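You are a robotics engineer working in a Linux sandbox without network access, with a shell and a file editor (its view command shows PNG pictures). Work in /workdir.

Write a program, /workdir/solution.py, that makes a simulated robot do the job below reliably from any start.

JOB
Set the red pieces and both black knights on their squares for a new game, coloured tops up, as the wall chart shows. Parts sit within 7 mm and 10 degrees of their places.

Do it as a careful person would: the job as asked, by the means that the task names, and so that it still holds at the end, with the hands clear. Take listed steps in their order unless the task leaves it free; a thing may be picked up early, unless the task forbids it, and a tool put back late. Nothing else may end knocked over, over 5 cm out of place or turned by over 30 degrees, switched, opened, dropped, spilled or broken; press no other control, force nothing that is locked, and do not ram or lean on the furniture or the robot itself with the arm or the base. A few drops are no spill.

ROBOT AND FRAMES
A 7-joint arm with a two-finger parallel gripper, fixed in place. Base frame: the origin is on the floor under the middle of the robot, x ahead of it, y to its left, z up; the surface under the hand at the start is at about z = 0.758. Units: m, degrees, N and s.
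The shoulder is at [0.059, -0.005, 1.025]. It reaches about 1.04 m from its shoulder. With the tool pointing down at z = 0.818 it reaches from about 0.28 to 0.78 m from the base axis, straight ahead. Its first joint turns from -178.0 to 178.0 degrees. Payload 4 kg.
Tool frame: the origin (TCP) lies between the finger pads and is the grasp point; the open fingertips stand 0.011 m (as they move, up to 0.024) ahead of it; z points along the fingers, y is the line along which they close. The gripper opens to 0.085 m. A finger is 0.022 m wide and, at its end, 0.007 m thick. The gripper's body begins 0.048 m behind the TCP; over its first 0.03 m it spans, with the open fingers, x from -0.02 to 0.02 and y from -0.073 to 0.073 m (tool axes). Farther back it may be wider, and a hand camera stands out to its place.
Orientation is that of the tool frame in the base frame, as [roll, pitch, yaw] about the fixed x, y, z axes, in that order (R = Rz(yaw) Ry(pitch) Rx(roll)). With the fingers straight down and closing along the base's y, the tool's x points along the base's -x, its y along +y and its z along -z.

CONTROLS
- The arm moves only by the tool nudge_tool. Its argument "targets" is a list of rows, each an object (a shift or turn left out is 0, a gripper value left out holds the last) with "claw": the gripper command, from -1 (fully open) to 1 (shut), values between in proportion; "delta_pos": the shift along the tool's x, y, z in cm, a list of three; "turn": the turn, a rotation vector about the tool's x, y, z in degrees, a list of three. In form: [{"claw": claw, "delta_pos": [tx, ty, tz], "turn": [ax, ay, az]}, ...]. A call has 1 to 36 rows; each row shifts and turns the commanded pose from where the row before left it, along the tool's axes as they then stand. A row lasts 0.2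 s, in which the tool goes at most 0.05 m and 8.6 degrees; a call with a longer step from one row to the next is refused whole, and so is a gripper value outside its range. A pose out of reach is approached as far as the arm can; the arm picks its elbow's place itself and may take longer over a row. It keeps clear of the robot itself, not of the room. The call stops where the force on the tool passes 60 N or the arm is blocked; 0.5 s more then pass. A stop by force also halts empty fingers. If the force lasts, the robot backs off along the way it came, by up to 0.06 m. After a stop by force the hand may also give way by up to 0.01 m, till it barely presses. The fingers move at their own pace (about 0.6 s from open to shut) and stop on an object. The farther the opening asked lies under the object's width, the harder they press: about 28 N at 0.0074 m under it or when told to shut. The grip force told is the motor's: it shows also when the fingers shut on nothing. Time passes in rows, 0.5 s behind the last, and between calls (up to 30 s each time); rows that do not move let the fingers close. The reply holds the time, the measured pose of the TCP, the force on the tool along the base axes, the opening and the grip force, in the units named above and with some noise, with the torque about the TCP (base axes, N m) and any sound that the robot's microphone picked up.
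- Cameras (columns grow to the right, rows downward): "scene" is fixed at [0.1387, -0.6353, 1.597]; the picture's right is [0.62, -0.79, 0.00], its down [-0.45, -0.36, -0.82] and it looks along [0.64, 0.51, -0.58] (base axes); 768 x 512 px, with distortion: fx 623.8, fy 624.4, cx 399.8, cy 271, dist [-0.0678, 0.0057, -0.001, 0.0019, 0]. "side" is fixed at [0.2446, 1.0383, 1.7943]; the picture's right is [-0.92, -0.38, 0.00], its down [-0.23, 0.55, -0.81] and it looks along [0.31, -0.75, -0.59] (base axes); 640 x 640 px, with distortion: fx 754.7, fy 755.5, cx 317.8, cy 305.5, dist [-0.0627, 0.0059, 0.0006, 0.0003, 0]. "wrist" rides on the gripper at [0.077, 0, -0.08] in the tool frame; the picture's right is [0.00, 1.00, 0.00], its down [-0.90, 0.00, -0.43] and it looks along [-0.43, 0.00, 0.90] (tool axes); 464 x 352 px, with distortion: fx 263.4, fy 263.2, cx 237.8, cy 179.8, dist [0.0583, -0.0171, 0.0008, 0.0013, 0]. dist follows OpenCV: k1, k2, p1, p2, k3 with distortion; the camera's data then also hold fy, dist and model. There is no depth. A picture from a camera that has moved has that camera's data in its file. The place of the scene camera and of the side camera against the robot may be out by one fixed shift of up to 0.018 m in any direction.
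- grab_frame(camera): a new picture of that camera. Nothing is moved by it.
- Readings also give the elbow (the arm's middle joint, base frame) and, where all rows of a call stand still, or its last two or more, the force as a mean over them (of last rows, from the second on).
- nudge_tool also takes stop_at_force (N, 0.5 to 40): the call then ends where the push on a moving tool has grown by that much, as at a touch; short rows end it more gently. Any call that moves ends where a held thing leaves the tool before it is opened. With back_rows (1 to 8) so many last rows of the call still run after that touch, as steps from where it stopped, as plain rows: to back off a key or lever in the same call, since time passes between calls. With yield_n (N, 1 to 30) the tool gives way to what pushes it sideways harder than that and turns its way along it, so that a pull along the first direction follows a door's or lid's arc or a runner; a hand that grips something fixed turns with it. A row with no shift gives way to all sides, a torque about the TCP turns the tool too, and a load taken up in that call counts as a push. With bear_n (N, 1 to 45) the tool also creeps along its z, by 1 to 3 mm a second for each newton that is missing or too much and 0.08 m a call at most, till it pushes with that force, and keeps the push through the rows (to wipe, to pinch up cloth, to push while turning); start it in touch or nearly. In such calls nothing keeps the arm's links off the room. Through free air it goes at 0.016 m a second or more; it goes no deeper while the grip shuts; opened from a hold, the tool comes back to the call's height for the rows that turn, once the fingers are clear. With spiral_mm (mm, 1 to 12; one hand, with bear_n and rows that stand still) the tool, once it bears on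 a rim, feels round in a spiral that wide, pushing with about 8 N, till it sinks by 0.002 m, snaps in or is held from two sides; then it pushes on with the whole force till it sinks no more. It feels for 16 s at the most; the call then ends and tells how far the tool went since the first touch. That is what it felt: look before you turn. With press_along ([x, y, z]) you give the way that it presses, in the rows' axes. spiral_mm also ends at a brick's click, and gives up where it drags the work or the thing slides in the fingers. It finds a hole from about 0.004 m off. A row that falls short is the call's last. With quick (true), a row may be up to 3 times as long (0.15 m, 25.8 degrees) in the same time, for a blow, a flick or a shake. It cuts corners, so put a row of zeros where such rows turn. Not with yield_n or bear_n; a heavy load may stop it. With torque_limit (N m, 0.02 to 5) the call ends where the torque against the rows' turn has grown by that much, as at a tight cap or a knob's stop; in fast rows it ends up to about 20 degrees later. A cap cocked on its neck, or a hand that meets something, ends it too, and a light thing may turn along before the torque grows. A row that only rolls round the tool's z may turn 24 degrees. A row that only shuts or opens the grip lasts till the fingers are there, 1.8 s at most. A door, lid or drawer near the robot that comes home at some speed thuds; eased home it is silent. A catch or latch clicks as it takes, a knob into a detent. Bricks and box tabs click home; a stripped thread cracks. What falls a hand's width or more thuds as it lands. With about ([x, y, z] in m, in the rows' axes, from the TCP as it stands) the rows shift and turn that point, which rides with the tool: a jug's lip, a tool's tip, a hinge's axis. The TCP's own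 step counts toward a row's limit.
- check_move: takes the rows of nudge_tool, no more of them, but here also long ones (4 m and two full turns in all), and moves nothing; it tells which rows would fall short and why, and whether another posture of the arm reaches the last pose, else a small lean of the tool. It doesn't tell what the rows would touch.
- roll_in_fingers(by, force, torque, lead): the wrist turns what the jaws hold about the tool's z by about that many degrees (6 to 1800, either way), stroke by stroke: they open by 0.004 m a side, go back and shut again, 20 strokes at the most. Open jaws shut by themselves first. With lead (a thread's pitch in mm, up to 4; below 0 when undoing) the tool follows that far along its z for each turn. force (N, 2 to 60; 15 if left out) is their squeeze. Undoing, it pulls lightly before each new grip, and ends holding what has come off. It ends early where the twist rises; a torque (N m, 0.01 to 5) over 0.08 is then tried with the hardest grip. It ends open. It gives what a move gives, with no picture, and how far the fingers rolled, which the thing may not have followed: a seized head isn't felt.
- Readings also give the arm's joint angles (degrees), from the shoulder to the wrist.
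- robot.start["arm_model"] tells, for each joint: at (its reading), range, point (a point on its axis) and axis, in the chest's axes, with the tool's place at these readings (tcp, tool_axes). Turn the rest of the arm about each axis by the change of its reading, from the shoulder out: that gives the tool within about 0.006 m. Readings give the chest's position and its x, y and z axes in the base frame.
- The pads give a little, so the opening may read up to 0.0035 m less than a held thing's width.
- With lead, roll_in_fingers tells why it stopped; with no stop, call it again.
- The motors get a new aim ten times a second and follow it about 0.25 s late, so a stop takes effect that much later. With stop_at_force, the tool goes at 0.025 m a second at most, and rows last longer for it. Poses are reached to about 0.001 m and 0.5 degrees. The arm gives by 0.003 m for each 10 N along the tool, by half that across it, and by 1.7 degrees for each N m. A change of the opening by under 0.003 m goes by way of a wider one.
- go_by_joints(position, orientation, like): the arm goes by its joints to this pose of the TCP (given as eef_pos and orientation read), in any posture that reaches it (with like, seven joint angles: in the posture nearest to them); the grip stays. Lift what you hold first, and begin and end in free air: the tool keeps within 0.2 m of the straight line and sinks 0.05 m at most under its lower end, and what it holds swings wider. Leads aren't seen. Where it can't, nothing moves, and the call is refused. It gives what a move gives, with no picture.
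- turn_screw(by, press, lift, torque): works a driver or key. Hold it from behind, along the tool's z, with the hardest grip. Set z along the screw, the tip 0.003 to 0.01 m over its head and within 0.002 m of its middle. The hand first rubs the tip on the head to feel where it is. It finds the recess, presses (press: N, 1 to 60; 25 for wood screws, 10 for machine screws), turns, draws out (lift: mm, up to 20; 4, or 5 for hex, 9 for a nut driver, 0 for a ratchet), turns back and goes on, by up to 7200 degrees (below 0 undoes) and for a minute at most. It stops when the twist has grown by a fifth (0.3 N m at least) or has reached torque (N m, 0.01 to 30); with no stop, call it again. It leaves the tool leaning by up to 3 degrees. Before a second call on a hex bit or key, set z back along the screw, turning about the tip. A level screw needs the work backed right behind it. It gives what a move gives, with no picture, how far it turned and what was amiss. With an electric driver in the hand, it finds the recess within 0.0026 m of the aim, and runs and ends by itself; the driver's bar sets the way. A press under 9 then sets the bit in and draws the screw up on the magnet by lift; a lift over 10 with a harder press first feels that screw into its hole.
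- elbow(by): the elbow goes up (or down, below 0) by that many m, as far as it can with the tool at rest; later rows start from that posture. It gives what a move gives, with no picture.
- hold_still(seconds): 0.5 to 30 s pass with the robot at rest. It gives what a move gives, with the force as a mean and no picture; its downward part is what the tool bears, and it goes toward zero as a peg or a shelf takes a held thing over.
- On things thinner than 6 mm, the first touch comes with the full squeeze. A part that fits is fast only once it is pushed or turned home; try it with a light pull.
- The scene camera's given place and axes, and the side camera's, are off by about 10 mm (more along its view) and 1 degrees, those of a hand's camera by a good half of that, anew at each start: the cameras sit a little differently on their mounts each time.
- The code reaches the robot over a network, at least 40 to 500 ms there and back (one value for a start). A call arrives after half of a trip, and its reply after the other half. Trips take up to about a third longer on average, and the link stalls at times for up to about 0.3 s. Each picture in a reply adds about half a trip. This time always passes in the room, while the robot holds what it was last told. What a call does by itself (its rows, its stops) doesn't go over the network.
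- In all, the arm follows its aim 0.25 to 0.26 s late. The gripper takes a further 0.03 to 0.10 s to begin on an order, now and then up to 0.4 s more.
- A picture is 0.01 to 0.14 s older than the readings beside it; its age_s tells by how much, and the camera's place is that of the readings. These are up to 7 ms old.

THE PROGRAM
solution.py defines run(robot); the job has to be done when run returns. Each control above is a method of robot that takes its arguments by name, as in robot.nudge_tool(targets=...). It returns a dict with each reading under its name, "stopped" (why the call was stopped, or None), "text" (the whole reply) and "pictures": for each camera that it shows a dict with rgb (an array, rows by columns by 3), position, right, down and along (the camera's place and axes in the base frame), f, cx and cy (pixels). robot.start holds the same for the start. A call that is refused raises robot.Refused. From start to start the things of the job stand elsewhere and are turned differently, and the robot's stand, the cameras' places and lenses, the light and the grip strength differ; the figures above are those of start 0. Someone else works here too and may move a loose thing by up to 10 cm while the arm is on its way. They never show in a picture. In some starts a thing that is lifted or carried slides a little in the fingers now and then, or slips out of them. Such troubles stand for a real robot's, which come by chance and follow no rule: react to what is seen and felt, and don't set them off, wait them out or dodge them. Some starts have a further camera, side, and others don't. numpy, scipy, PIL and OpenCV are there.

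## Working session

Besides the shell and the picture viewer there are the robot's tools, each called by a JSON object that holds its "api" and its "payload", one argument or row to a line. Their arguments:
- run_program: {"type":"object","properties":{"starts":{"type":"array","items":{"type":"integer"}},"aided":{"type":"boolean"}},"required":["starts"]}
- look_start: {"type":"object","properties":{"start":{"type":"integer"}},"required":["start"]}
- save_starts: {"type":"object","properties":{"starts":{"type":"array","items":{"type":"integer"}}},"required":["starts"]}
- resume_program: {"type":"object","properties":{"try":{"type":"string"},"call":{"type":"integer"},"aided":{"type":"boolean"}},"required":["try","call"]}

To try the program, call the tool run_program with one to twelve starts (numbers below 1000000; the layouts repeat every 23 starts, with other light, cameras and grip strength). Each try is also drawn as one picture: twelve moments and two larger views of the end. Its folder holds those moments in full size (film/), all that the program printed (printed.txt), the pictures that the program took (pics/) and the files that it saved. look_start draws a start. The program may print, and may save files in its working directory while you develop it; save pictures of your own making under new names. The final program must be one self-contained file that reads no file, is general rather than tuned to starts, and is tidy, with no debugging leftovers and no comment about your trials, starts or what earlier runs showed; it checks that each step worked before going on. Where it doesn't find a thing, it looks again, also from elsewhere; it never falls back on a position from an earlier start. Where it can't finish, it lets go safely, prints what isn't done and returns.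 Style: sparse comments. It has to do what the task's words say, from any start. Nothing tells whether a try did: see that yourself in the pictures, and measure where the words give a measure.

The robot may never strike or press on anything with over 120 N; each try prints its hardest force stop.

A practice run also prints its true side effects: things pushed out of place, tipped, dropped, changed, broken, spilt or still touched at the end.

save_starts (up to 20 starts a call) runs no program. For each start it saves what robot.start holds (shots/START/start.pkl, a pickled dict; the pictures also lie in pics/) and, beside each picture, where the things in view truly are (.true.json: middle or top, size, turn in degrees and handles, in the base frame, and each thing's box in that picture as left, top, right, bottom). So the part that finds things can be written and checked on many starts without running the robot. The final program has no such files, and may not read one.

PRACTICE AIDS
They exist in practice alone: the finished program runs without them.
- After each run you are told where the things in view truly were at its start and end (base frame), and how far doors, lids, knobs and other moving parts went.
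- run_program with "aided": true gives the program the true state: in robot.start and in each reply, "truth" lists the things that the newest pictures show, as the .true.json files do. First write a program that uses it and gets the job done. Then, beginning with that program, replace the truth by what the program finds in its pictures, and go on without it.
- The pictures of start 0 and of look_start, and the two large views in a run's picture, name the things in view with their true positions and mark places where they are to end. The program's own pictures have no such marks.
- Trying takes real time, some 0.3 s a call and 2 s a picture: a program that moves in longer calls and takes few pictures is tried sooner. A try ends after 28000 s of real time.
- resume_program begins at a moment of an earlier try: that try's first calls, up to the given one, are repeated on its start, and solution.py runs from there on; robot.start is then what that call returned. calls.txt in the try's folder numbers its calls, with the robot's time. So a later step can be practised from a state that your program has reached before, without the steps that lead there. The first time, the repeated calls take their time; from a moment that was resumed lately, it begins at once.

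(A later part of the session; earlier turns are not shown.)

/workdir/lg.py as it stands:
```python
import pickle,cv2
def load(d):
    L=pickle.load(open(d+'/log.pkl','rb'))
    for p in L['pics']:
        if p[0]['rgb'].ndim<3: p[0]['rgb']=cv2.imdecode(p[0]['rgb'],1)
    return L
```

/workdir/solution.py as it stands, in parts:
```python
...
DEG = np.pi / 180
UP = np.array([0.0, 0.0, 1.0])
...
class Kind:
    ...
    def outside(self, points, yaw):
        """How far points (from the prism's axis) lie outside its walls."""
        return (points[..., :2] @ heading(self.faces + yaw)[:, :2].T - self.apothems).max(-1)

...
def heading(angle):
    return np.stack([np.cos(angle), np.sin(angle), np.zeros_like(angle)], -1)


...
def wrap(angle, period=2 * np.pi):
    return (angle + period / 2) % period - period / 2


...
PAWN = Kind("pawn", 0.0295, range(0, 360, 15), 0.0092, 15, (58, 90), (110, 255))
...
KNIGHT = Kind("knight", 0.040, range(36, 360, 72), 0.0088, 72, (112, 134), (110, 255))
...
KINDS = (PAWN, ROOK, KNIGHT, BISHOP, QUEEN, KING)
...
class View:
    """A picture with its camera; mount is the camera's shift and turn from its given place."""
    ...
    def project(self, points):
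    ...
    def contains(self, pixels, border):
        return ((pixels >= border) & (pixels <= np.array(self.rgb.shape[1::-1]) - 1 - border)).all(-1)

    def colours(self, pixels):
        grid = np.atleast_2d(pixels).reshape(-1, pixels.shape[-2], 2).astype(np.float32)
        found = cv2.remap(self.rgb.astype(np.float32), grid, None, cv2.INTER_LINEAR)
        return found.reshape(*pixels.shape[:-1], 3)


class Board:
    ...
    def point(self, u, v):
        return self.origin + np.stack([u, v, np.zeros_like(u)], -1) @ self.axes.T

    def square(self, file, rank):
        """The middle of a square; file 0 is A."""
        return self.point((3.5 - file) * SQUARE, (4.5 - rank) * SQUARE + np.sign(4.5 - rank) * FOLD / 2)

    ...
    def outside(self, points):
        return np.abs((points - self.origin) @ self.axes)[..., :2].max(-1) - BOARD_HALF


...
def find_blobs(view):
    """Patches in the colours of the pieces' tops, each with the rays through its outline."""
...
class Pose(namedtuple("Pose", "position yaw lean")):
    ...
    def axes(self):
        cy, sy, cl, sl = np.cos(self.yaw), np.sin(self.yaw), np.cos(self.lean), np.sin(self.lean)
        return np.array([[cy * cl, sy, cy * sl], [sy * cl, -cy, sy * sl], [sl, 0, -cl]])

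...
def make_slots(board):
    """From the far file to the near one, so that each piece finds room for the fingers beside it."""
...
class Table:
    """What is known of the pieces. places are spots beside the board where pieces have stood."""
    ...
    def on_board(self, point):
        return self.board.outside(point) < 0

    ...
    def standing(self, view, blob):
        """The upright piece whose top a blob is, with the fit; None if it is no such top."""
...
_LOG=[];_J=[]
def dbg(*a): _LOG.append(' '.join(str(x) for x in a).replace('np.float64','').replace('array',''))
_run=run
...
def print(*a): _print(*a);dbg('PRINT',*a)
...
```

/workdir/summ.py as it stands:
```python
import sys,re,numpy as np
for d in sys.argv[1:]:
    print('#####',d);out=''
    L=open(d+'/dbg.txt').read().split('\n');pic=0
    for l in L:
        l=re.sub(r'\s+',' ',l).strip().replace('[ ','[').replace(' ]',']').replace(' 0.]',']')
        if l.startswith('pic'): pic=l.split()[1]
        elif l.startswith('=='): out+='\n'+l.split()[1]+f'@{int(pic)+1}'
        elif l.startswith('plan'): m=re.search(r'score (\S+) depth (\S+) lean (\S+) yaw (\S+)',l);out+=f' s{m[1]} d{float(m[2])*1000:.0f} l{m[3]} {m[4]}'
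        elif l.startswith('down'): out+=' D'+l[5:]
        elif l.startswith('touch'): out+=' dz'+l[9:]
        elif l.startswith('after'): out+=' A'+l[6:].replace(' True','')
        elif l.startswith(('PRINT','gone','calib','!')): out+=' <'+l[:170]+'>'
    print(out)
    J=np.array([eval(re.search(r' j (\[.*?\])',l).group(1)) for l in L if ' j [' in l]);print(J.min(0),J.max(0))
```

{"api": "run_program", "payload": {
  "starts": [19,20,101,202,303,404,505,606,707,808]
}}

```text
start 19: the program ran to its end; ended at 596 s after 373 calls; force stops 0; side effects: none; picture: runs/018_start19/film.png
truly, at the start (base frame, m): chess pawn middle [0.713, -0.098, 0.773], turned 85.0 degrees; chess pawn middle [0.633, -0.083, 0.773], turned -176.0 degrees; chess pawn middle [0.771, 0.017, 0.773], turned 33.0 degrees; chess pawn middle [0.576, 0.015, 0.773], turned -4.0 degrees; chess pawn middle [0.6, -0.027, 0.773], turned 148.0 degrees; chess pawn middle [0.833, 0.002, 0.773], turned 167.0 degrees; chess pawn middle [0.676, -0.066, 0.773], turned -107.0 degrees; chess pawn middle [0.637, 0.066, 0.773], turned -62.0 degrees; chess rook middle [0.739, 0.07, 0.775], turned -4.0 degrees; chess knight middle [0.547, -0.103, 0.778], turned -54.0 degrees; chess bishop middle [0.816, 0.069, 0.778], turned -174.0 degrees; chess queen middle [0.814, -0.046, 0.781], turned -43.0 degrees; chess king middle [0.549, -0.048, 0.783], turned -51.0 degrees; chess bishop middle [0.708, 0.008, 0.778], turned -102.0 degrees; chess knight middle [0.541, 0.065, 0.778], turned 96.0 degrees; chess rook middle [0.641, 0.024, 0.775], turned 171.0 degrees
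truly, at the end (base frame, m): chess pawn middle [0.742, 0.179, 0.793], turned 44.0 degrees; chess pawn middle [0.657, 0.179, 0.793], turned 147.0 degrees; chess pawn middle [0.77, 0.18, 0.793], turned -17.0 degrees; chess pawn middle [0.603, 0.181, 0.793], turned -68.0 degrees; chess pawn middle [0.631, 0.179, 0.793], turned 109.0 degrees; chess pawn middle [0.797, 0.18, 0.793], turned 158.0 degrees; chess pawn middle [0.714, 0.179, 0.793], turned -81.0 degrees; chess pawn middle [0.687, 0.178, 0.793], turned -96.0 degrees; chess rook middle [0.798, 0.149, 0.795], turned 0.0 degrees; chess knight middle [0.77, 0.151, 0.798], turned -18.0 degrees; chess bishop middle [0.743, 0.149, 0.798], turned 180.0 degrees; chess queen middle [0.714, 0.15, 0.801], turned -29.0 degrees; chess king middle [0.685, 0.15, 0.803], turned -45.0 degrees; chess bishop middle [0.657, 0.15, 0.798], turned -90.0 degrees; chess knight middle [0.628, 0.149, 0.798], turned 126.0 degrees; chess rook middle [0.603, 0.151, 0.795], turned -180.0 degrees
All pieces stand on their squares.

start 20: the program ran to its end; ended at 607 s after 376 calls; force stops 0; side effects: none; picture: runs/018_start20/film.png
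truly, at the start (base frame, m): chess pawn middle [0.524, -0.029, 0.773], turned 31.0 degrees; chess pawn middle [0.657, -0.112, 0.773], turned -1.0 degrees; chess pawn middle [0.814, -0.172, 0.773], turned -42.0 degrees; chess pawn middle [0.747, -0.114, 0.773], turned 15.0 degrees; chess pawn middle [0.793, -0.117, 0.773], turned 66.0 degrees; chess pawn middle [0.677, -0.036, 0.773], turned 125.0 degrees; chess pawn middle [0.563, -0.034, 0.773], turned -87.0 degrees; chess pawn middle [0.781, -0.038, 0.773], turned -66.0 degrees; chess rook middle [0.736, -0.053, 0.775], turned 54.0 degrees; chess knight middle [0.592, -0.213, 0.778], turned 165.0 degrees; chess bishop middle [0.591, -0.15, 0.778], turned 66.0 degrees; chess queen middle [0.693, -0.165, 0.781], turned -169.0 degrees; chess king middle [0.559, -0.103, 0.783], turned -46.0 degrees; chess bishop middle [0.628, -0.042, 0.778], turned 138.0 degrees; chess knight middle [0.546, -0.147, 0.778], turned 39.0 degrees; chess rook middle [0.537, -0.206, 0.775], turned 136.0 degrees
truly, at the end (base frame, m): chess pawn middle [0.602, 0.079, 0.793], turned -3.0 degrees; chess pawn middle [0.657, 0.077, 0.793], turned -28.0 degrees; chess pawn middle [0.797, 0.078, 0.793], turned -85.0 degrees; chess pawn middle [0.714, 0.077, 0.793], turned 19.0 degrees; chess pawn middle [0.741, 0.077, 0.793], turned 37.0 degrees; chess pawn middle [0.686, 0.078, 0.793], turned 131.0 degrees; chess pawn middle [0.63, 0.077, 0.793], turned -132.0 degrees; chess pawn middle [0.769, 0.077, 0.793], turned -115.0 degrees; chess rook middle [0.797, 0.049, 0.795], turned 90.0 degrees; chess knight middle [0.77, 0.049, 0.798], turned -162.0 degrees; chess bishop middle [0.657, 0.049, 0.798], turned 90.0 degrees; chess queen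 middle [0.714, 0.049, 0.801], turned -150.0 degrees; chess king middle [0.687, 0.05, 0.803], turned -45.0 degrees; chess bishop middle [0.743, 0.05, 0.798], turned -179.0 degrees; chess knight middle [0.629, 0.05, 0.798], turned 53.0 degrees; chess rook middle [0.602, 0.05, 0.795], turned 180.0 degrees
B7: the pawn is no longer where it was
D8: stopped in row 8: the held thing left the tool; the commanded pose is now the measured one
All pieces stand on their squares.

start 101: the program ran to its end; ended at 680 s after 347 calls; force stops 0; side effects: none; picture: runs/018_start101/film.png
truly, at the start (base frame, m): chess pawn middle [0.779, -0.04, 0.773], turned -28.0 degrees; chess pawn middle [0.564, -0.131, 0.773], turned -122.0 degrees; chess pawn middle [0.604, -0.028, 0.773], turned 91.0 degrees; chess pawn middle [0.717, -0.154, 0.773], turned -29.0 degrees; chess pawn middle [0.821, 0.037, 0.773], turned 177.0 degrees; chess pawn middle [0.706, -0.075, 0.773], turned 107.0 degrees; chess pawn middle [0.819, -0.017, 0.773], turned 171.0 degrees; chess pawn middle [0.682, 0.009, 0.773], turned -80.0 degrees; chess rook middle [0.556, -0.017, 0.775], turned 38.0 degrees; chess knight middle [0.65, -0.154, 0.778], turned -175.0 degrees; chess bishop middle [0.654, -0.106, 0.778], turned -101.0 degrees; chess queen middle [0.551, -0.06, 0.781], turned -70.0 degrees; chess king middle [0.752, 0.017, 0.783], turned -78.0 degrees; chess bishop middle [0.6, -0.069, 0.778], turned -75.0 degrees; chess knight middle [0.715, 0.011, 0.778], turned 97.0 degrees; chess rook middle [0.746, -0.092, 0.775], turned -89.0 degrees
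truly, at the end (base frame, m): chess pawn middle [0.741, 0.128, 0.793], turned -92.0 degrees; chess pawn middle [0.602, 0.13, 0.793], turned -149.0 degrees; chess pawn middle [0.63, 0.129, 0.793], turned 56.0 degrees; chess pawn middle [0.713, 0.128, 0.793], turned -6.0 degrees; chess pawn middle [0.798, 0.129, 0.793], turned 110.0 degrees; chess pawn middle [0.685, 0.128, 0.793], turned 136.0 degrees; chess pawn middle [0.77, 0.127, 0.793], turned 130.0 degrees; chess pawn middle [0.656, 0.128, 0.793], turned -132.0 degrees; chess rook middle [0.601, 0.1, 0.795], turned 0.0 degrees; chess knight middle [0.63, 0.099, 0.798], turned -163.0 degrees; chess bishop middle [0.743, 0.1, 0.798], turned -90.0 degrees; chess queen middle [0.714, 0.101, 0.801], turned -89.0 degrees; chess king middle [0.686, 0.101, 0.803], turned -90.0 degrees; chess bishop middle [0.657, 0.101, 0.798], turned -90.0 degrees; chess knight middle [0.769, 0.1, 0.798], turned 126.0 degrees; chess rook middle [0.798, 0.101, 0.795], turned -90.0 degrees
All pieces stand on their squares.

start 202: the program ran to its end; ended at 616 s after 366 calls; force stops 0; side effects: none; picture: runs/018_start202/film.png
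truly, at the start (base frame, m): chess pawn middle [0.734, -0.053, 0.773], turned -78.0 degrees; chess pawn middle [0.641, -0.101, 0.773], turned 121.0 degrees; chess pawn middle [0.722, -0.17, 0.773], turned -115.0 degrees; chess pawn middle [0.724, -0.102, 0.773], turned -73.0 degrees; chess pawn middle [0.612, -0.143, 0.773], turned 171.0 degrees; chess pawn middle [0.562, -0.031, 0.773], turned -1.0 degrees; chess pawn middle [0.667, -0.015, 0.773], turned -151.0 degrees; chess pawn middle [0.721, -0.012, 0.773], turned -114.0 degrees; chess rook middle [0.668, -0.055, 0.775], turned 17.0 degrees; chess knight middle [0.784, -0.076, 0.778], turned -99.0 degrees; chess bishop middle [0.622, -0.027, 0.778], turned -160.0 degrees; chess queen middle [0.78, -0.17, 0.781], turned 70.0 degrees; chess king middle [0.608, 0.023, 0.783], turned 165.0 degrees; chess bishop middle [0.814, 0.018, 0.778], turned -14.0 degrees; chess knight middle [0.57, -0.143, 0.778], turned -37.0 degrees; chess rook middle [0.563, -0.078, 0.775], turned -126.0 degrees
truly, at the end (base frame, m): chess pawn middle [0.77, 0.13, 0.793], turned -146.0 degrees; chess pawn middle [0.659, 0.128, 0.793], turned 82.0 degrees; chess pawn middle [0.796, 0.129, 0.793], turned -150.0 degrees; chess pawn middle [0.74, 0.129, 0.793], turned -111.0 degrees; chess pawn middle [0.63, 0.13, 0.793], turned 115.0 degrees; chess pawn middle [0.6, 0.129, 0.793], turned -38.0 degrees; chess pawn middle [0.685, 0.127, 0.793], turned -139.0 degrees; chess pawn middle [0.713, 0.129, 0.793], turned -107.0 degrees; chess rook middle [0.797, 0.1, 0.795], turned 90.0 degrees; chess knight middle [0.771, 0.1, 0.798], turned -90.0 degrees; chess bishop middle [0.659, 0.1, 0.798], turned 180.0 degrees; chess queen middle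 [0.714, 0.1, 0.801], turned 90.0 degrees; chess king middle [0.686, 0.1, 0.803], turned -180.0 degrees; chess bishop middle [0.741, 0.101, 0.798], turned 0.0 degrees; chess knight middle [0.631, 0.101, 0.798], turned -18.0 degrees; chess rook middle [0.603, 0.099, 0.795], turned -89.0 degrees
All pieces stand on their squares.

start 303: the program ran to its end; ended at 598 s after 362 calls; force stops 0; side effects: none; picture: runs/018_start303/film.png
truly, at the start (base frame, m): chess pawn middle [0.703, 0.006, 0.773], turned 21.0 degrees; chess pawn middle [0.614, -0.032, 0.773], turned 122.0 degrees; chess pawn middle [0.522, -0.046, 0.773], turned -39.0 degrees; chess pawn middle [0.636, 0.021, 0.773], turned -149.0 degrees; chess pawn middle [0.554, -0.129, 0.773], turned 98.0 degrees; chess pawn middle [0.733, -0.059, 0.773], turned 93.0 degrees; chess pawn middle [0.781, -0.03, 0.773], turned -17.0 degrees; chess pawn middle [0.825, -0.024, 0.773], turned -97.0 degrees; chess rook middle [0.57, -0.077, 0.775], turned 132.0 degrees; chess knight middle [0.638, -0.118, 0.778], turned 146.0 degrees; chess bishop middle [0.801, -0.142, 0.778], turned 79.0 degrees; chess queen middle [0.562, -0.026, 0.781], turned 113.0 degrees; chess king middle [0.704, -0.154, 0.783], turned 142.0 degrees; chess bishop middle [0.562, 0.024, 0.778], turned 96.0 degrees; chess knight middle [0.798, -0.085, 0.778], turned -170.0 degrees; chess rook middle [0.67, -0.035, 0.775], turned 162.0 degrees
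truly, at the end (base frame, m): chess pawn middle [0.713, 0.128, 0.793], turned 33.0 degrees; chess pawn middle [0.658, 0.128, 0.793], turned 86.0 degrees; chess pawn middle [0.603, 0.13, 0.793], turned -72.0 degrees; chess pawn middle [0.686, 0.128, 0.793], turned -135.0 degrees; chess pawn middle [0.628, 0.13, 0.793], turned 63.0 degrees; chess pawn middle [0.742, 0.129, 0.793], turned 48.0 degrees; chess pawn middle [0.771, 0.128, 0.793], turned -62.0 degrees; chess pawn middle [0.797, 0.129, 0.793], turned -150.0 degrees; chess rook middle [0.601, 0.101, 0.795], turned 179.0 degrees; chess knight middle [0.63, 0.099, 0.798], turned -162.0 degrees; chess bishop middle [0.743, 0.1, 0.798], turned 90.0 degrees; chess queen middle [0.713, 0.101, 0.801], turned 150.0 degrees; chess king middle [0.686, 0.101, 0.803], turned 135.0 degrees; chess bishop middle [0.657, 0.099, 0.798], turned 90.0 degrees; chess knight middle [0.77, 0.099, 0.798], turned -162.0 degrees; chess rook middle [0.797, 0.1, 0.795], turned -180.0 degrees
All pieces stand on their squares.

start 404: the program ran to its end; ended at 649 s after 345 calls; force stops 0; side effects: none; picture: runs/018_start404/film.png
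truly, at the start (base frame, m): chess pawn middle [0.758, 0.075, 0.773], turned 23.0 degrees; chess pawn middle [0.529, 0.013, 0.773], turned -144.0 degrees; chess pawn middle [0.745, -0.062, 0.773], turned 33.0 degrees; chess pawn middle [0.631, 0.038, 0.773], turned 102.0 degrees; chess pawn middle [0.598, -0.061, 0.773], turned 128.0 degrees; chess pawn middle [0.656, -0.002, 0.773], turned -11.0 degrees; chess pawn middle [0.678, 0.11, 0.773], turned 141.0 degrees; chess pawn middle [0.539, -0.034, 0.773], turned -49.0 degrees; chess rook middle [0.535, -0.07, 0.775], turned -180.0 degrees; chess knight middle [0.812, 0.082, 0.778], turned -124.0 degrees; chess bishop middle [0.574, 0.093, 0.778], turned -16.0 degrees; chess queen middle [0.674, 0.05, 0.781], turned -82.0 degrees; chess king middle [0.563, 0.055, 0.783], turned 172.0 degrees; chess bishop middle [0.804, -0.001, 0.778], turned 78.0 degrees; chess knight middle [0.632, 0.109, 0.778], turned 39.0 degrees; chess rook middle [0.733, -0.014, 0.775], turned 120.0 degrees
truly, at the end (base frame, m): chess pawn middle [0.798, 0.23, 0.793], turned 93.0 degrees; chess pawn middle [0.603, 0.23, 0.793], turned 132.0 degrees; chess pawn middle [0.768, 0.229, 0.793], turned -4.0 degrees; chess pawn middle [0.686, 0.228, 0.793], turned 120.0 degrees; chess pawn middle [0.659, 0.228, 0.793], turned 94.0 degrees; chess pawn middle [0.714, 0.228, 0.793], turned 10.0 degrees; chess pawn middle [0.742, 0.231, 0.793], turned 92.0 degrees; chess pawn middle [0.631, 0.228, 0.793], turned -51.0 degrees; chess rook middle [0.602, 0.2, 0.795], turned 180.0 degrees; chess knight middle [0.77, 0.2, 0.798], turned -90.0 degrees; chess bishop middle [0.658, 0.2, 0.798], turned -1.0 degrees; chess queen middle [0.714, 0.199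, 0.801], turned -30.0 degrees; chess king middle [0.686, 0.2, 0.803], turned 136.0 degrees; chess bishop middle [0.743, 0.201, 0.798], turned 90.0 degrees; chess knight middle [0.629, 0.2, 0.798], turned 54.0 degrees; chess rook middle [0.798, 0.199, 0.795], turned 90.0 degrees
All pieces stand on their squares.

start 505: the program ran to its end; ended at 568 s after 354 calls; force stops 0; side effects: none; picture: runs/018_start505/film.png
truly, at the start (base frame, m): chess pawn middle [0.603, -0.075, 0.773], turned 167.0 degrees; chess pawn middle [0.722, -0.14, 0.773], turned 170.0 degrees; chess pawn middle [0.536, -0.13, 0.773], turned 68.0 degrees; chess pawn middle [0.533, -0.056, 0.773], turned -24.0 degrees; chess pawn middle [0.675, -0.145, 0.773], turned -88.0 degrees; chess pawn middle [0.781, 0.013, 0.773], turned -54.0 degrees; chess pawn middle [0.636, -0.152, 0.773], turned -74.0 degrees; chess pawn middle [0.642, -0.042, 0.773], turned 77.0 degrees; chess rook middle [0.834, -0.02, 0.775], turned 53.0 degrees; chess knight middle [0.782, -0.126, 0.778], turned 49.0 degrees; chess bishop middle [0.595, -0.167, 0.778], turned -169.0 degrees; chess queen middle [0.707, -0.053, 0.781], turned 150.0 degrees; chess king middle [0.548, 0.019, 0.783], turned 37.0 degrees; chess bishop middle [0.665, 0.017, 0.778], turned -103.0 degrees; chess knight middle [0.654, -0.098, 0.778], turned -160.0 degrees; chess rook middle [0.706, 0.023, 0.775], turned 160.0 degrees
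truly, at the end (base frame, m): chess pawn middle [0.658, 0.129, 0.793], turned 135.0 degrees; chess pawn middle [0.77, 0.129, 0.793], turned 122.0 degrees; chess pawn middle [0.631, 0.128, 0.793], turned 40.0 degrees; chess pawn middle [0.6, 0.128, 0.793], turned -83.0 degrees; chess pawn middle [0.742, 0.129, 0.793], turned -130.0 degrees; chess pawn middle [0.798, 0.127, 0.793], turned -145.0 degrees; chess pawn middle [0.714, 0.128, 0.793], turned -39.0 degrees; chess pawn middle [0.685, 0.129, 0.793], turned 95.0 degrees; chess rook middle [0.799, 0.101, 0.795], turned 89.0 degrees; chess knight middle [0.77, 0.101, 0.798], turned 54.0 degrees; chess bishop middle [0.659, 0.1, 0.798], turned 180.0 degrees; chess queen middle [0.715, 0.1, 0.801], turned -150.0 degrees; chess king middle [0.686, 0.101, 0.803], turned 45.0 degrees; chess bishop middle [0.742, 0.1, 0.798], turned -90.0 degrees; chess knight middle [0.63, 0.1, 0.798], turned -162.0 degrees; chess rook middle [0.601, 0.101, 0.795], turned 180.0 degrees
All pieces stand on their squares.

start 606: the program ran to its end; ended at 595 s after 374 calls; force stops 0; side effects: none; picture: runs/018_start606/film.png
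truly, at the start (base frame, m): chess pawn middle [0.621, 0.02, 0.773], turned 11.0 degrees; chess pawn middle [0.665, -0.032, 0.773], turned -116.0 degrees; chess pawn middle [0.617, -0.073, 0.773], turned -133.0 degrees; chess pawn middle [0.62, -0.024, 0.773], turned -78.0 degrees; chess pawn middle [0.553, -0.028, 0.773], turned 170.0 degrees; chess pawn middle [0.72, -0.011, 0.773], turned -171.0 degrees; chess pawn middle [0.684, 0.087, 0.773], turned -106.0 degrees; chess pawn middle [0.563, -0.065, 0.773], turned -178.0 degrees; chess rook middle [0.822, 0.045, 0.775], turned -120.0 degrees; chess knight middle [0.624, 0.118, 0.778], turned 75.0 degrees; chess bishop middle [0.635, 0.077, 0.778], turned 8.0 degrees; chess queen middle [0.687, 0.042, 0.781], turned -23.0 degrees; chess king middle [0.56, 0.1, 0.783], turned 13.0 degrees; chess bishop middle [0.745, 0.045, 0.778], turned -175.0 degrees; chess knight middle [0.524, 0.024, 0.778], turned 41.0 degrees; chess rook middle [0.766, 0.002, 0.775], turned -95.0 degrees
truly, at the end (base frame, m): chess pawn middle [0.713, 0.228, 0.793], turned 30.0 degrees; chess pawn middle [0.742, 0.227, 0.793], turned -159.0 degrees; chess pawn middle [0.658, 0.229, 0.793], turned -165.0 degrees; chess pawn middle [0.686, 0.227, 0.793], turned -64.0 degrees; chess pawn middle [0.602, 0.231, 0.793], turned 134.0 degrees; chess pawn middle [0.798, 0.229, 0.793], turned -69.0 degrees; chess pawn middle [0.769, 0.23, 0.793], turned -150.0 degrees; chess pawn middle [0.631, 0.227, 0.793], turned 92.0 degrees; chess rook middle [0.797, 0.199, 0.795], turned -90.0 degrees; chess knight middle [0.769, 0.2, 0.798], turned 126.0 degrees; chess bishop middle [0.659, 0.199, 0.798], turned 0.0 degrees; chess queen middle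 [0.714, 0.2, 0.801], turned 30.0 degrees; chess king middle [0.685, 0.199, 0.803], turned 0.0 degrees; chess bishop middle [0.742, 0.201, 0.798], turned -180.0 degrees; chess knight middle [0.63, 0.201, 0.798], turned 54.0 degrees; chess rook middle [0.601, 0.2, 0.795], turned -90.0 degrees
All pieces stand on their squares.

start 707: the program ran to its end; ended at 622 s after 334 calls; force stops 0; side effects: none; picture: runs/018_start707/film.png
truly, at the start (base frame, m): chess pawn middle [0.709, -0.093, 0.773], turned 150.0 degrees; chess pawn middle [0.669, -0.05, 0.773], turned -52.0 degrees; chess pawn middle [0.75, -0.004, 0.773], turned -171.0 degrees; chess pawn middle [0.62, 0.003, 0.773], turned 77.0 degrees; chess pawn middle [0.767, -0.046, 0.773], turned 83.0 degrees; chess pawn middle [0.556, -0.022, 0.773], turned 48.0 degrees; chess pawn middle [0.658, 0.009, 0.773], turned 59.0 degrees; chess pawn middle [0.698, -0.012, 0.773], turned -2.0 degrees; chess rook middle [0.802, 0.015, 0.775], turned -119.0 degrees; chess knight middle [0.668, -0.16, 0.778], turned 112.0 degrees; chess bishop middle [0.724, -0.049, 0.778], turned -35.0 degrees; chess queen middle [0.811, -0.057, 0.781], turned 112.0 degrees; chess king middle [0.536, -0.071, 0.783], turned -100.0 degrees; chess bishop middle [0.63, -0.05, 0.778], turned -165.0 degrees; chess knight middle [0.653, -0.118, 0.778], turned -83.0 degrees; chess rook middle [0.58, -0.101, 0.775], turned 171.0 degrees
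truly, at the end (base frame, m): chess pawn middle [0.743, 0.129, 0.793], turned 106.0 degrees; chess pawn middle [0.685, 0.127, 0.793], turned -38.0 degrees; chess pawn middle [0.77, 0.129, 0.793], turned 143.0 degrees; chess pawn middle [0.63, 0.129, 0.793], turned 24.0 degrees; chess pawn middle [0.797, 0.129, 0.793], turned 25.0 degrees; chess pawn middle [0.603, 0.131, 0.793], turned 3.0 degrees; chess pawn middle [0.658, 0.129, 0.793], turned 14.0 degrees; chess pawn middle [0.714, 0.127, 0.793], turned 14.0 degrees; chess rook middle [0.799, 0.1, 0.795], turned -90.0 degrees; chess knight middle [0.77, 0.1, 0.798], turned 125.0 degrees; chess bishop middle [0.742, 0.1, 0.798], turned 0.0 degrees; chess queen middle [0.714, 0.1, 0.801], turned 150.0 degrees; chess king middle [0.685, 0.101, 0.803], turned -90.0 degrees; chess bishop middle [0.659, 0.1, 0.798], turned 180.0 degrees; chess knight middle [0.63, 0.101, 0.798], turned -18.0 degrees; chess rook middle [0.602, 0.101, 0.795], turned -180.0 degrees
All pieces stand on their squares.

start 808: the program ran to its end; ended at 562 s after 354 calls; force stops 0; side effects: none; picture: runs/018_start808/film.png
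truly, at the start (base frame, m): chess pawn middle [0.522, -0.026, 0.773], turned -101.0 degrees; chess pawn middle [0.674, -0.07, 0.773], turned 47.0 degrees; chess pawn middle [0.631, -0.111, 0.773], turned 106.0 degrees; chess pawn middle [0.74, -0.215, 0.773], turned -50.0 degrees; chess pawn middle [0.583, -0.052, 0.773], turned 49.0 degrees; chess pawn middle [0.795, -0.127, 0.773], turned -79.0 degrees; chess pawn middle [0.622, -0.029, 0.773], turned 160.0 degrees; chess pawn middle [0.716, -0.03, 0.773], turned -138.0 degrees; chess rook middle [0.832, -0.071, 0.775], turned 42.0 degrees; chess knight middle [0.573, -0.184, 0.778], turned 139.0 degrees; chess bishop middle [0.624, -0.194, 0.778], turned -93.0 degrees; chess queen middle [0.67, -0.144, 0.781], turned -76.0 degrees; chess king middle [0.54, -0.078, 0.783], turned -43.0 degrees; chess bishop middle [0.737, -0.086, 0.778], turned 80.0 degrees; chess knight middle [0.522, -0.19, 0.778], turned -73.0 degrees; chess rook middle [0.804, -0.206, 0.775], turned 34.0 degrees
truly, at the end (base frame, m): chess pawn middle [0.602, 0.081, 0.793], turned -147.0 degrees; chess pawn middle [0.714, 0.078, 0.793], turned 57.0 degrees; chess pawn middle [0.685, 0.079, 0.793], turned 113.0 degrees; chess pawn middle [0.77, 0.079, 0.793], turned -76.0 degrees; chess pawn middle [0.631, 0.078, 0.793], turned 5.0 degrees; chess pawn middle [0.799, 0.077, 0.793], turned -124.0 degrees; chess pawn middle [0.658, 0.078, 0.793], turned 122.0 degrees; chess pawn middle [0.743, 0.079, 0.793], turned 176.0 degrees; chess rook middle [0.799, 0.051, 0.795], turned 90.0 degrees; chess knight middle [0.77, 0.049, 0.798], turned -162.0 degrees; chess bishop middle [0.658, 0.05, 0.798], turned -90.0 degrees; chess queen middle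 [0.715, 0.05, 0.801], turned -30.0 degrees; chess king middle [0.686, 0.051, 0.803], turned -45.0 degrees; chess bishop middle [0.743, 0.051, 0.798], turned 90.0 degrees; chess knight middle [0.63, 0.051, 0.798], turned -18.0 degrees; chess rook middle [0.602, 0.05, 0.795], turned 90.0 degrees
All pieces stand on their squares.
```

```bash
cd /workdir; grep -c -e '^gone' runs/01[78]_*/dbg.txt | tr '\n' ' '; echo; grep -e '^gone' -e '^fallen' -e '^search' -e 'raise' runs/01[78]_*/dbg.txt | cut -c1-120 | head -30; python3 summ.py runs/018_start20 | grep -e D8 -e B7 | cut -c1-200; python3 summ.py runs/018_* | grep -e '^B1' -e '^G1' | sed 's/.* A\[/A[/' | tr '\n' ';'; cat > t13.py <<'E'
import sys,lg,cv2,numpy as np,json
from solution import *
ims=[]
for d in sys.argv[1:]:
    L=lg.load(d);B=Board(*L['board'])
    u,v=np.meshgrid(np.arange(0.13,-0.13,-0.0005),np.arange(0.135,0.05,-0.0005),indexing='ij')
    P=B.point(u,v)+UP*0.04;out=np.zeros(u.shape+(3,),np.uint8)
    for k,m in ((-4,u>0),(-3,u<=0)):
        V=View(L['pics'][k][0],L['mount']);out[m]=V.colours(V.project(P))[m]
    out=out[:,:,::-1].copy()
    for f in (1,6):
        c=B.square(f,1);q=(np.c_[KNIGHT.corners,np.zeros(5)]@B.axes.T+c-B.origin)@B.axes
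        cv2.polylines(out,[np.round(np.c_[0.135-q[:,1],0.13-q[:,0]]/0.0005*16).astype(np.int32)],True,(255,255,255),1,cv2.LINE_AA,4)
    ims.append(out)
cv2.imwrite('v/a.png',np.hstack(ims))
E
python3 t13.py runs/018_start{19,20,101,202,303,404,505,606}; python3 - <<'E'
import cv2,json,numpy as np
im=cv2.imread('/workdir/shots/0/pics/000_scene.png') if __import__('os').path.exists('/workdir/shots/0/pics/000_scene.png') else cv2.imread('/workdir/start0/pics/000_scene.png')
print(im.shape);cv2.imwrite('/workdir/v/b.png',cv2.resize(im[30:330,470:768],None,fx=3.3,fy=3.3,interpolation=cv2.INTER_CUBIC))
E
```

```text
runs/017_start10/dbg.txt:0 runs/017_start11/dbg.txt:0 runs/017_start12/dbg.txt:0 runs/017_start13/dbg.txt:0 runs/017_start14/dbg.txt:0 runs/017_start15/dbg.txt:0 runs/017_start16/dbg.txt:0 runs/017_start17/dbg.txt:0 runs/018_start101/dbg.txt:0 runs/018_start19/dbg.txt:0 runs/018_start20/dbg.txt:0 runs/018_start202/dbg.txt:0 runs/018_start303/dbg.txt:0 runs/018_start404/dbg.txt:0 runs/018_start505/dbg.txt:0 runs/018_start606/dbg.txt:0 runs/018_start707/dbg.txt:0 runs/018_start808/dbg.txt:0 
B7@41 s2.4 d21 l10 -16>-45 <PRINT B7: the pawn is no longer where it was>
B7@44 s2.3 d21 l10 1>-45 dz1.9 D[-0.6 -0.3] 0.998 0.88 A[-0.7 -0.7] 4.2
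D8@65 s1.1 d14 l10 10>30 <PRINT D8: stopped in row 8: the held thing left the tool; the commanded pose is now the measured one>
D8@68 s1.1 d14 l10 9>30 dz1.8 D[-0.8 -1.5] 1.007 1.0 dz1.6 D[0.2 -0.1] 0.997 0.96 A[-0.1 -0.7] -0.9
A[-0.2 -0.7] -0.2;A[-0.5 0.1] 0.3;A[-0.3 1.2] -2.1;A[0.9 0.2] -0.0;A[0.6 -0.8] 1.2;A[-0.3 -0.7] 0.7;A[0.8 -0.4] 0.9;A[0.4 0.8] 0.1;A[-0.6 1.2] -0.4;A[-0.1 -1.3] -0.3;A[-0. 0.2] -0.5;A[-0.2 0.5] -0.1;A[1.1 1.5] 1.1;A[0. -0.2] -0.1;A[-0.2 -2.1] 0.5;A[-0.8 -0.5] 0.3;A[-0.9 -0.] 0.2;A[-0.4 0.2] -1.7;A[-1. -0.4] -0.2;A[1.1 -0.5] -0.9;(512, 768, 3)
```

View /workdir/v/a.png

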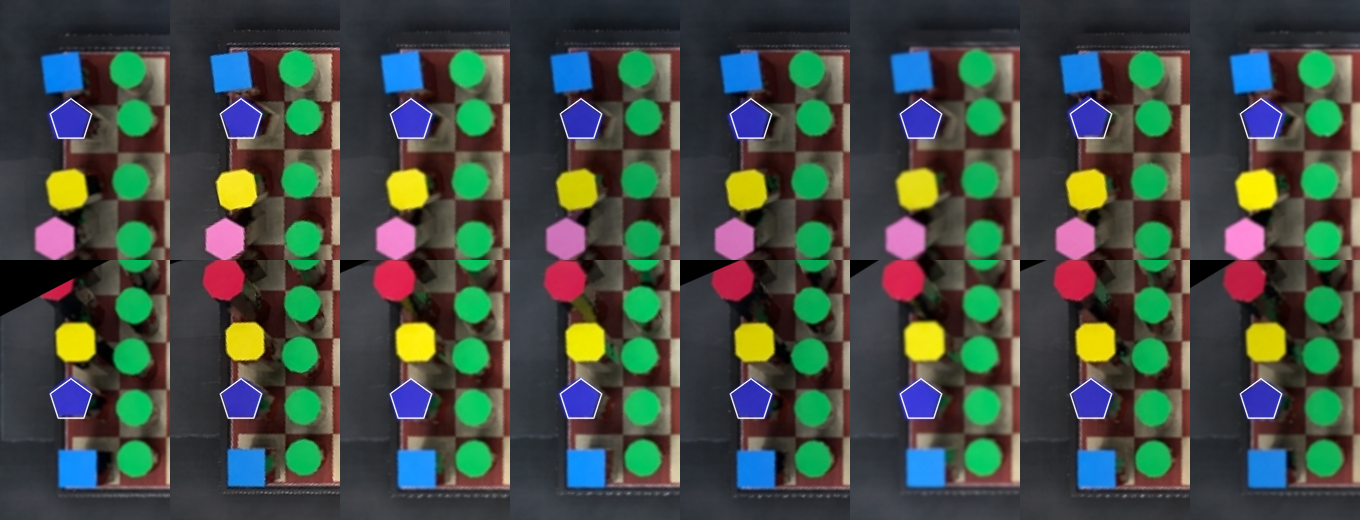

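View /workdir/v/b.png

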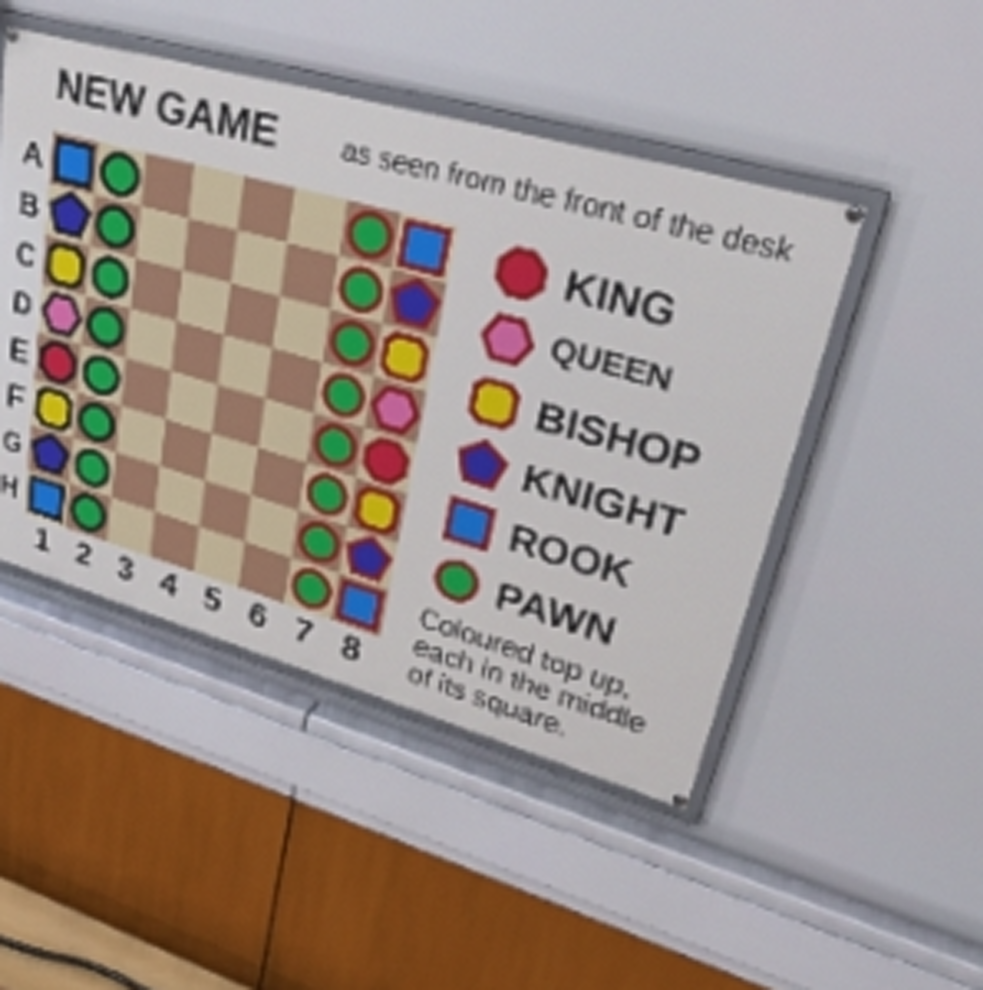

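```bash
cd /workdir; python3 - <<'E'
import lg,numpy as np
from solution import *
K={k.name:k for k in KINDS}
for d in ['018_start19','018_start20','018_start404']:
    L=lg.load('runs/'+d);B=Board(*L['board']);o=[]
    for s in make_slots(B):
        if s.preset and s.kind is not PAWN:
            p=min(L['pieces'],key=lambda p:np.linalg.norm(p[1]-s.foot));o.append(f"{s.name} {p[0]} {((p[1]-s.foot)[:2]*1000).round()} {wrap(p[2]-s.yaw,s.kind.symmetry)/DEG:.0f}")
    print(d,o)
E
ls start0/pics shots | head -40; python3 -c "
import json;d=json.load(open('/workdir/shots/1/pics/000_scene.true.json')) if __import__('os').path.exists('/workdir/shots/1/pics/000_scene.true.json') else None
print(json.dumps(d)[:1200])"
```

```text
018_start19 ['A1 rook [-3.  6.] 7', 'C1 bishop [-6.  2.] 10', 'D1 queen [-2.  6.] -30', 'E1 king [0. 5.] -10', 'F1 bishop [ 1. -2.] 2', 'H1 rook [-6. -1.] -0']
018_start20 ['A1 rook [-3.  6.] 7', 'C1 bishop [-6.  2.] 9', 'D1 queen [-2.  6.] 30', 'E1 king [-0.  5.] -10', 'F1 bishop [ 1. -2.] 2', 'H1 rook [-6. -2.] -0']
018_start404 ['A1 rook [-3.  6.] 7', 'C1 bishop [-6.  2.] 10', 'D1 queen [-2.  6.] -29', 'E1 king [1. 5.] -10', 'F1 bishop [ 1. -2.] 3', 'H1 rook [-6. -1.] -0']
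shots:
0
1
10
11
12
13
14
15
16
17
18
19
2
20
21
22
3
4
5
6
7
8
9

start0/pics:
000_scene.json
000_scene.png
000_side.json
000_side.png
000_wrist.json
000_wrist.png
{"time_s": 0.0, "things": [{"name": "chess pawn", "centre": [0.75, 0.024, 0.773], "size": [0.018, 0.018, 0.03], "yaw": -59.0, "tilt": 0, "foot_top_z": [0.758, 0.787], "box": [369, 306, 376, 320]}, {"name": "chess pawn", "centre": [0.536, -0.006, 0.773], "size": [0.018, 0.018, 0.03], "yaw": -3.0, "tilt": 0, "foot_top_z": [0.758, 0.787], "box": [454, 321, 462, 333]}, {"name": "chess pawn", "centre": [0.554, -0.057, 0.773], "size": [0.018, 0.018, 0.03], "yaw": 100.0, "tilt": 0, "foot_top_z": [0.758, 0.787], "box": [454, 307, 462, 321]}, {"name": "chess pawn", "centre": [0.606, -0.021, 0.773], "size": [0.018, 0.018, 0.03], "yaw": -80.0, "tilt": 0, "foot_top_z": [0.758, 0.787], "box": [429, 310, 437, 324]}, {"name": "chess pawn", "centre": [0.707, 0.028, 0.773], "size": [0.018, 0.018, 0.03], "yaw": 78.0, "tilt": 0, "foot_top_z": [0.758, 0.787], "box": [384, 312, 391, 326]}, {"name": "chess pawn", "centre": [0.655, 0.02, 0.773], "size": [0.018, 0.018, 0.03], "yaw": -26.0, "tilt": 0, "foot_top_z": [0.758, 0.787], "box": [404, 314, 412, 329]}, {"name": "chess pawn", "centre": [0.821, -0.01, 0.773], "size": [0.018, 0.018, 0.03], "yaw": -108.0, "tilt": 0, "foot_top_z": [0.758, 0.787], "box":
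```

View /workdir/start0/pics/000_side.png

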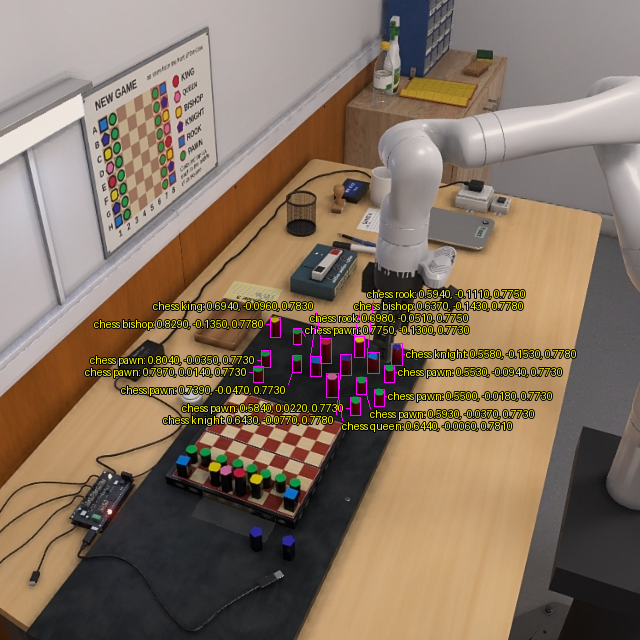

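```bash
cd /workdir; cat > t14.py <<'E'
import lg,glob,numpy as np
from solution import *
def share(view,foot):
    px=view.project(foot+0.018*heading(np.arange(24)*15*DEG));r,g,b=view.colours(px).T
    ok=view.contains(px,1)
    return np.mean(((g>90)&(r>b+12))[ok]) if ok.sum()>8 else 0.0
for d in sorted(glob.glob('runs/01[78]_*')):
    L=lg.load(d);T=Table(Board(*L['board']));m=[];k=[]
    for p,r,q,h in L['pics'][8:]:
        v=View(p,L['mount'])
        for b in find_blobs(v):
            s=T.standing(v,b)
            if s and not T.on_board(s[0].foot) and s[1].cover>0.85 and not h: m.append((round(share(v,s[0].foot),2),round(float(T.board.outside(s[0].foot)),3)))
        for y in np.arange(-0.2,0.4,0.05):
            f=np.array([0.465,y,0.758]);px=v.project(f)
            if v.contains(px,15) and px[1]<230: k.append(share(v,f))
    print(d,len(m),max(m),'desk',len(k),np.round(np.percentile(k,[0,10,50]),2) if k else '')
E
python3 t14.py | sed 's/np.float64//g'
```

```text
runs/017_start10 218 ((0.29), 0.178) desk 8 [0.8 0.9 1. ]
runs/017_start11 176 ((0.25), 0.179) desk 3 [1. 1. 1.]
runs/017_start12 184 ((0.29), 0.06) desk 18 [0.8 1.  1. ]
runs/017_start13 193 ((0.25), 0.178) desk 34 [0.7 0.9 1. ]
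runs/017_start14 164 ((0.25), 0.198) desk 8 [1. 1. 1.]
runs/017_start15 175 ((0.25), 0.229) desk 17 [0.8 0.9 1. ]
runs/017_start16 193 ((0.29), 0.237) desk 10 [0.7 1.  1. ]
runs/017_start17 256 ((0.29), 0.128) desk 12 [1. 1. 1.]
runs/018_start101 199 ((0.29), 0.183) desk 28 [0.4 0.8 1. ]
runs/018_start19 158 ((0.29), 0.12) desk 18 [0.8 1.  1. ]
runs/018_start20 207 ((0.25), 0.192) desk 17 [0.8 1.  1. ]
runs/018_start202 204 ((0.25), 0.246) desk 7 [1. 1. 1.]
runs/018_start303 170 ((0.25), 0.218) desk 21 [0.7 1.  1. ]
runs/018_start404 175 ((0.25), 0.178) desk 31 [0.7 1.  1. ]
runs/018_start505 182 ((0.25), 0.243) desk 21 [0.6 0.8 1. ]
runs/018_start606 178 ((0.29), 0.136) desk 17 [0.9 1.  1. ]
runs/018_start707 206 ((0.25), 0.134) desk 14 [0.8 1.  1. ]
runs/018_start808 166 ((0.29), 0.113) desk 19 [1. 1. 1.]
```

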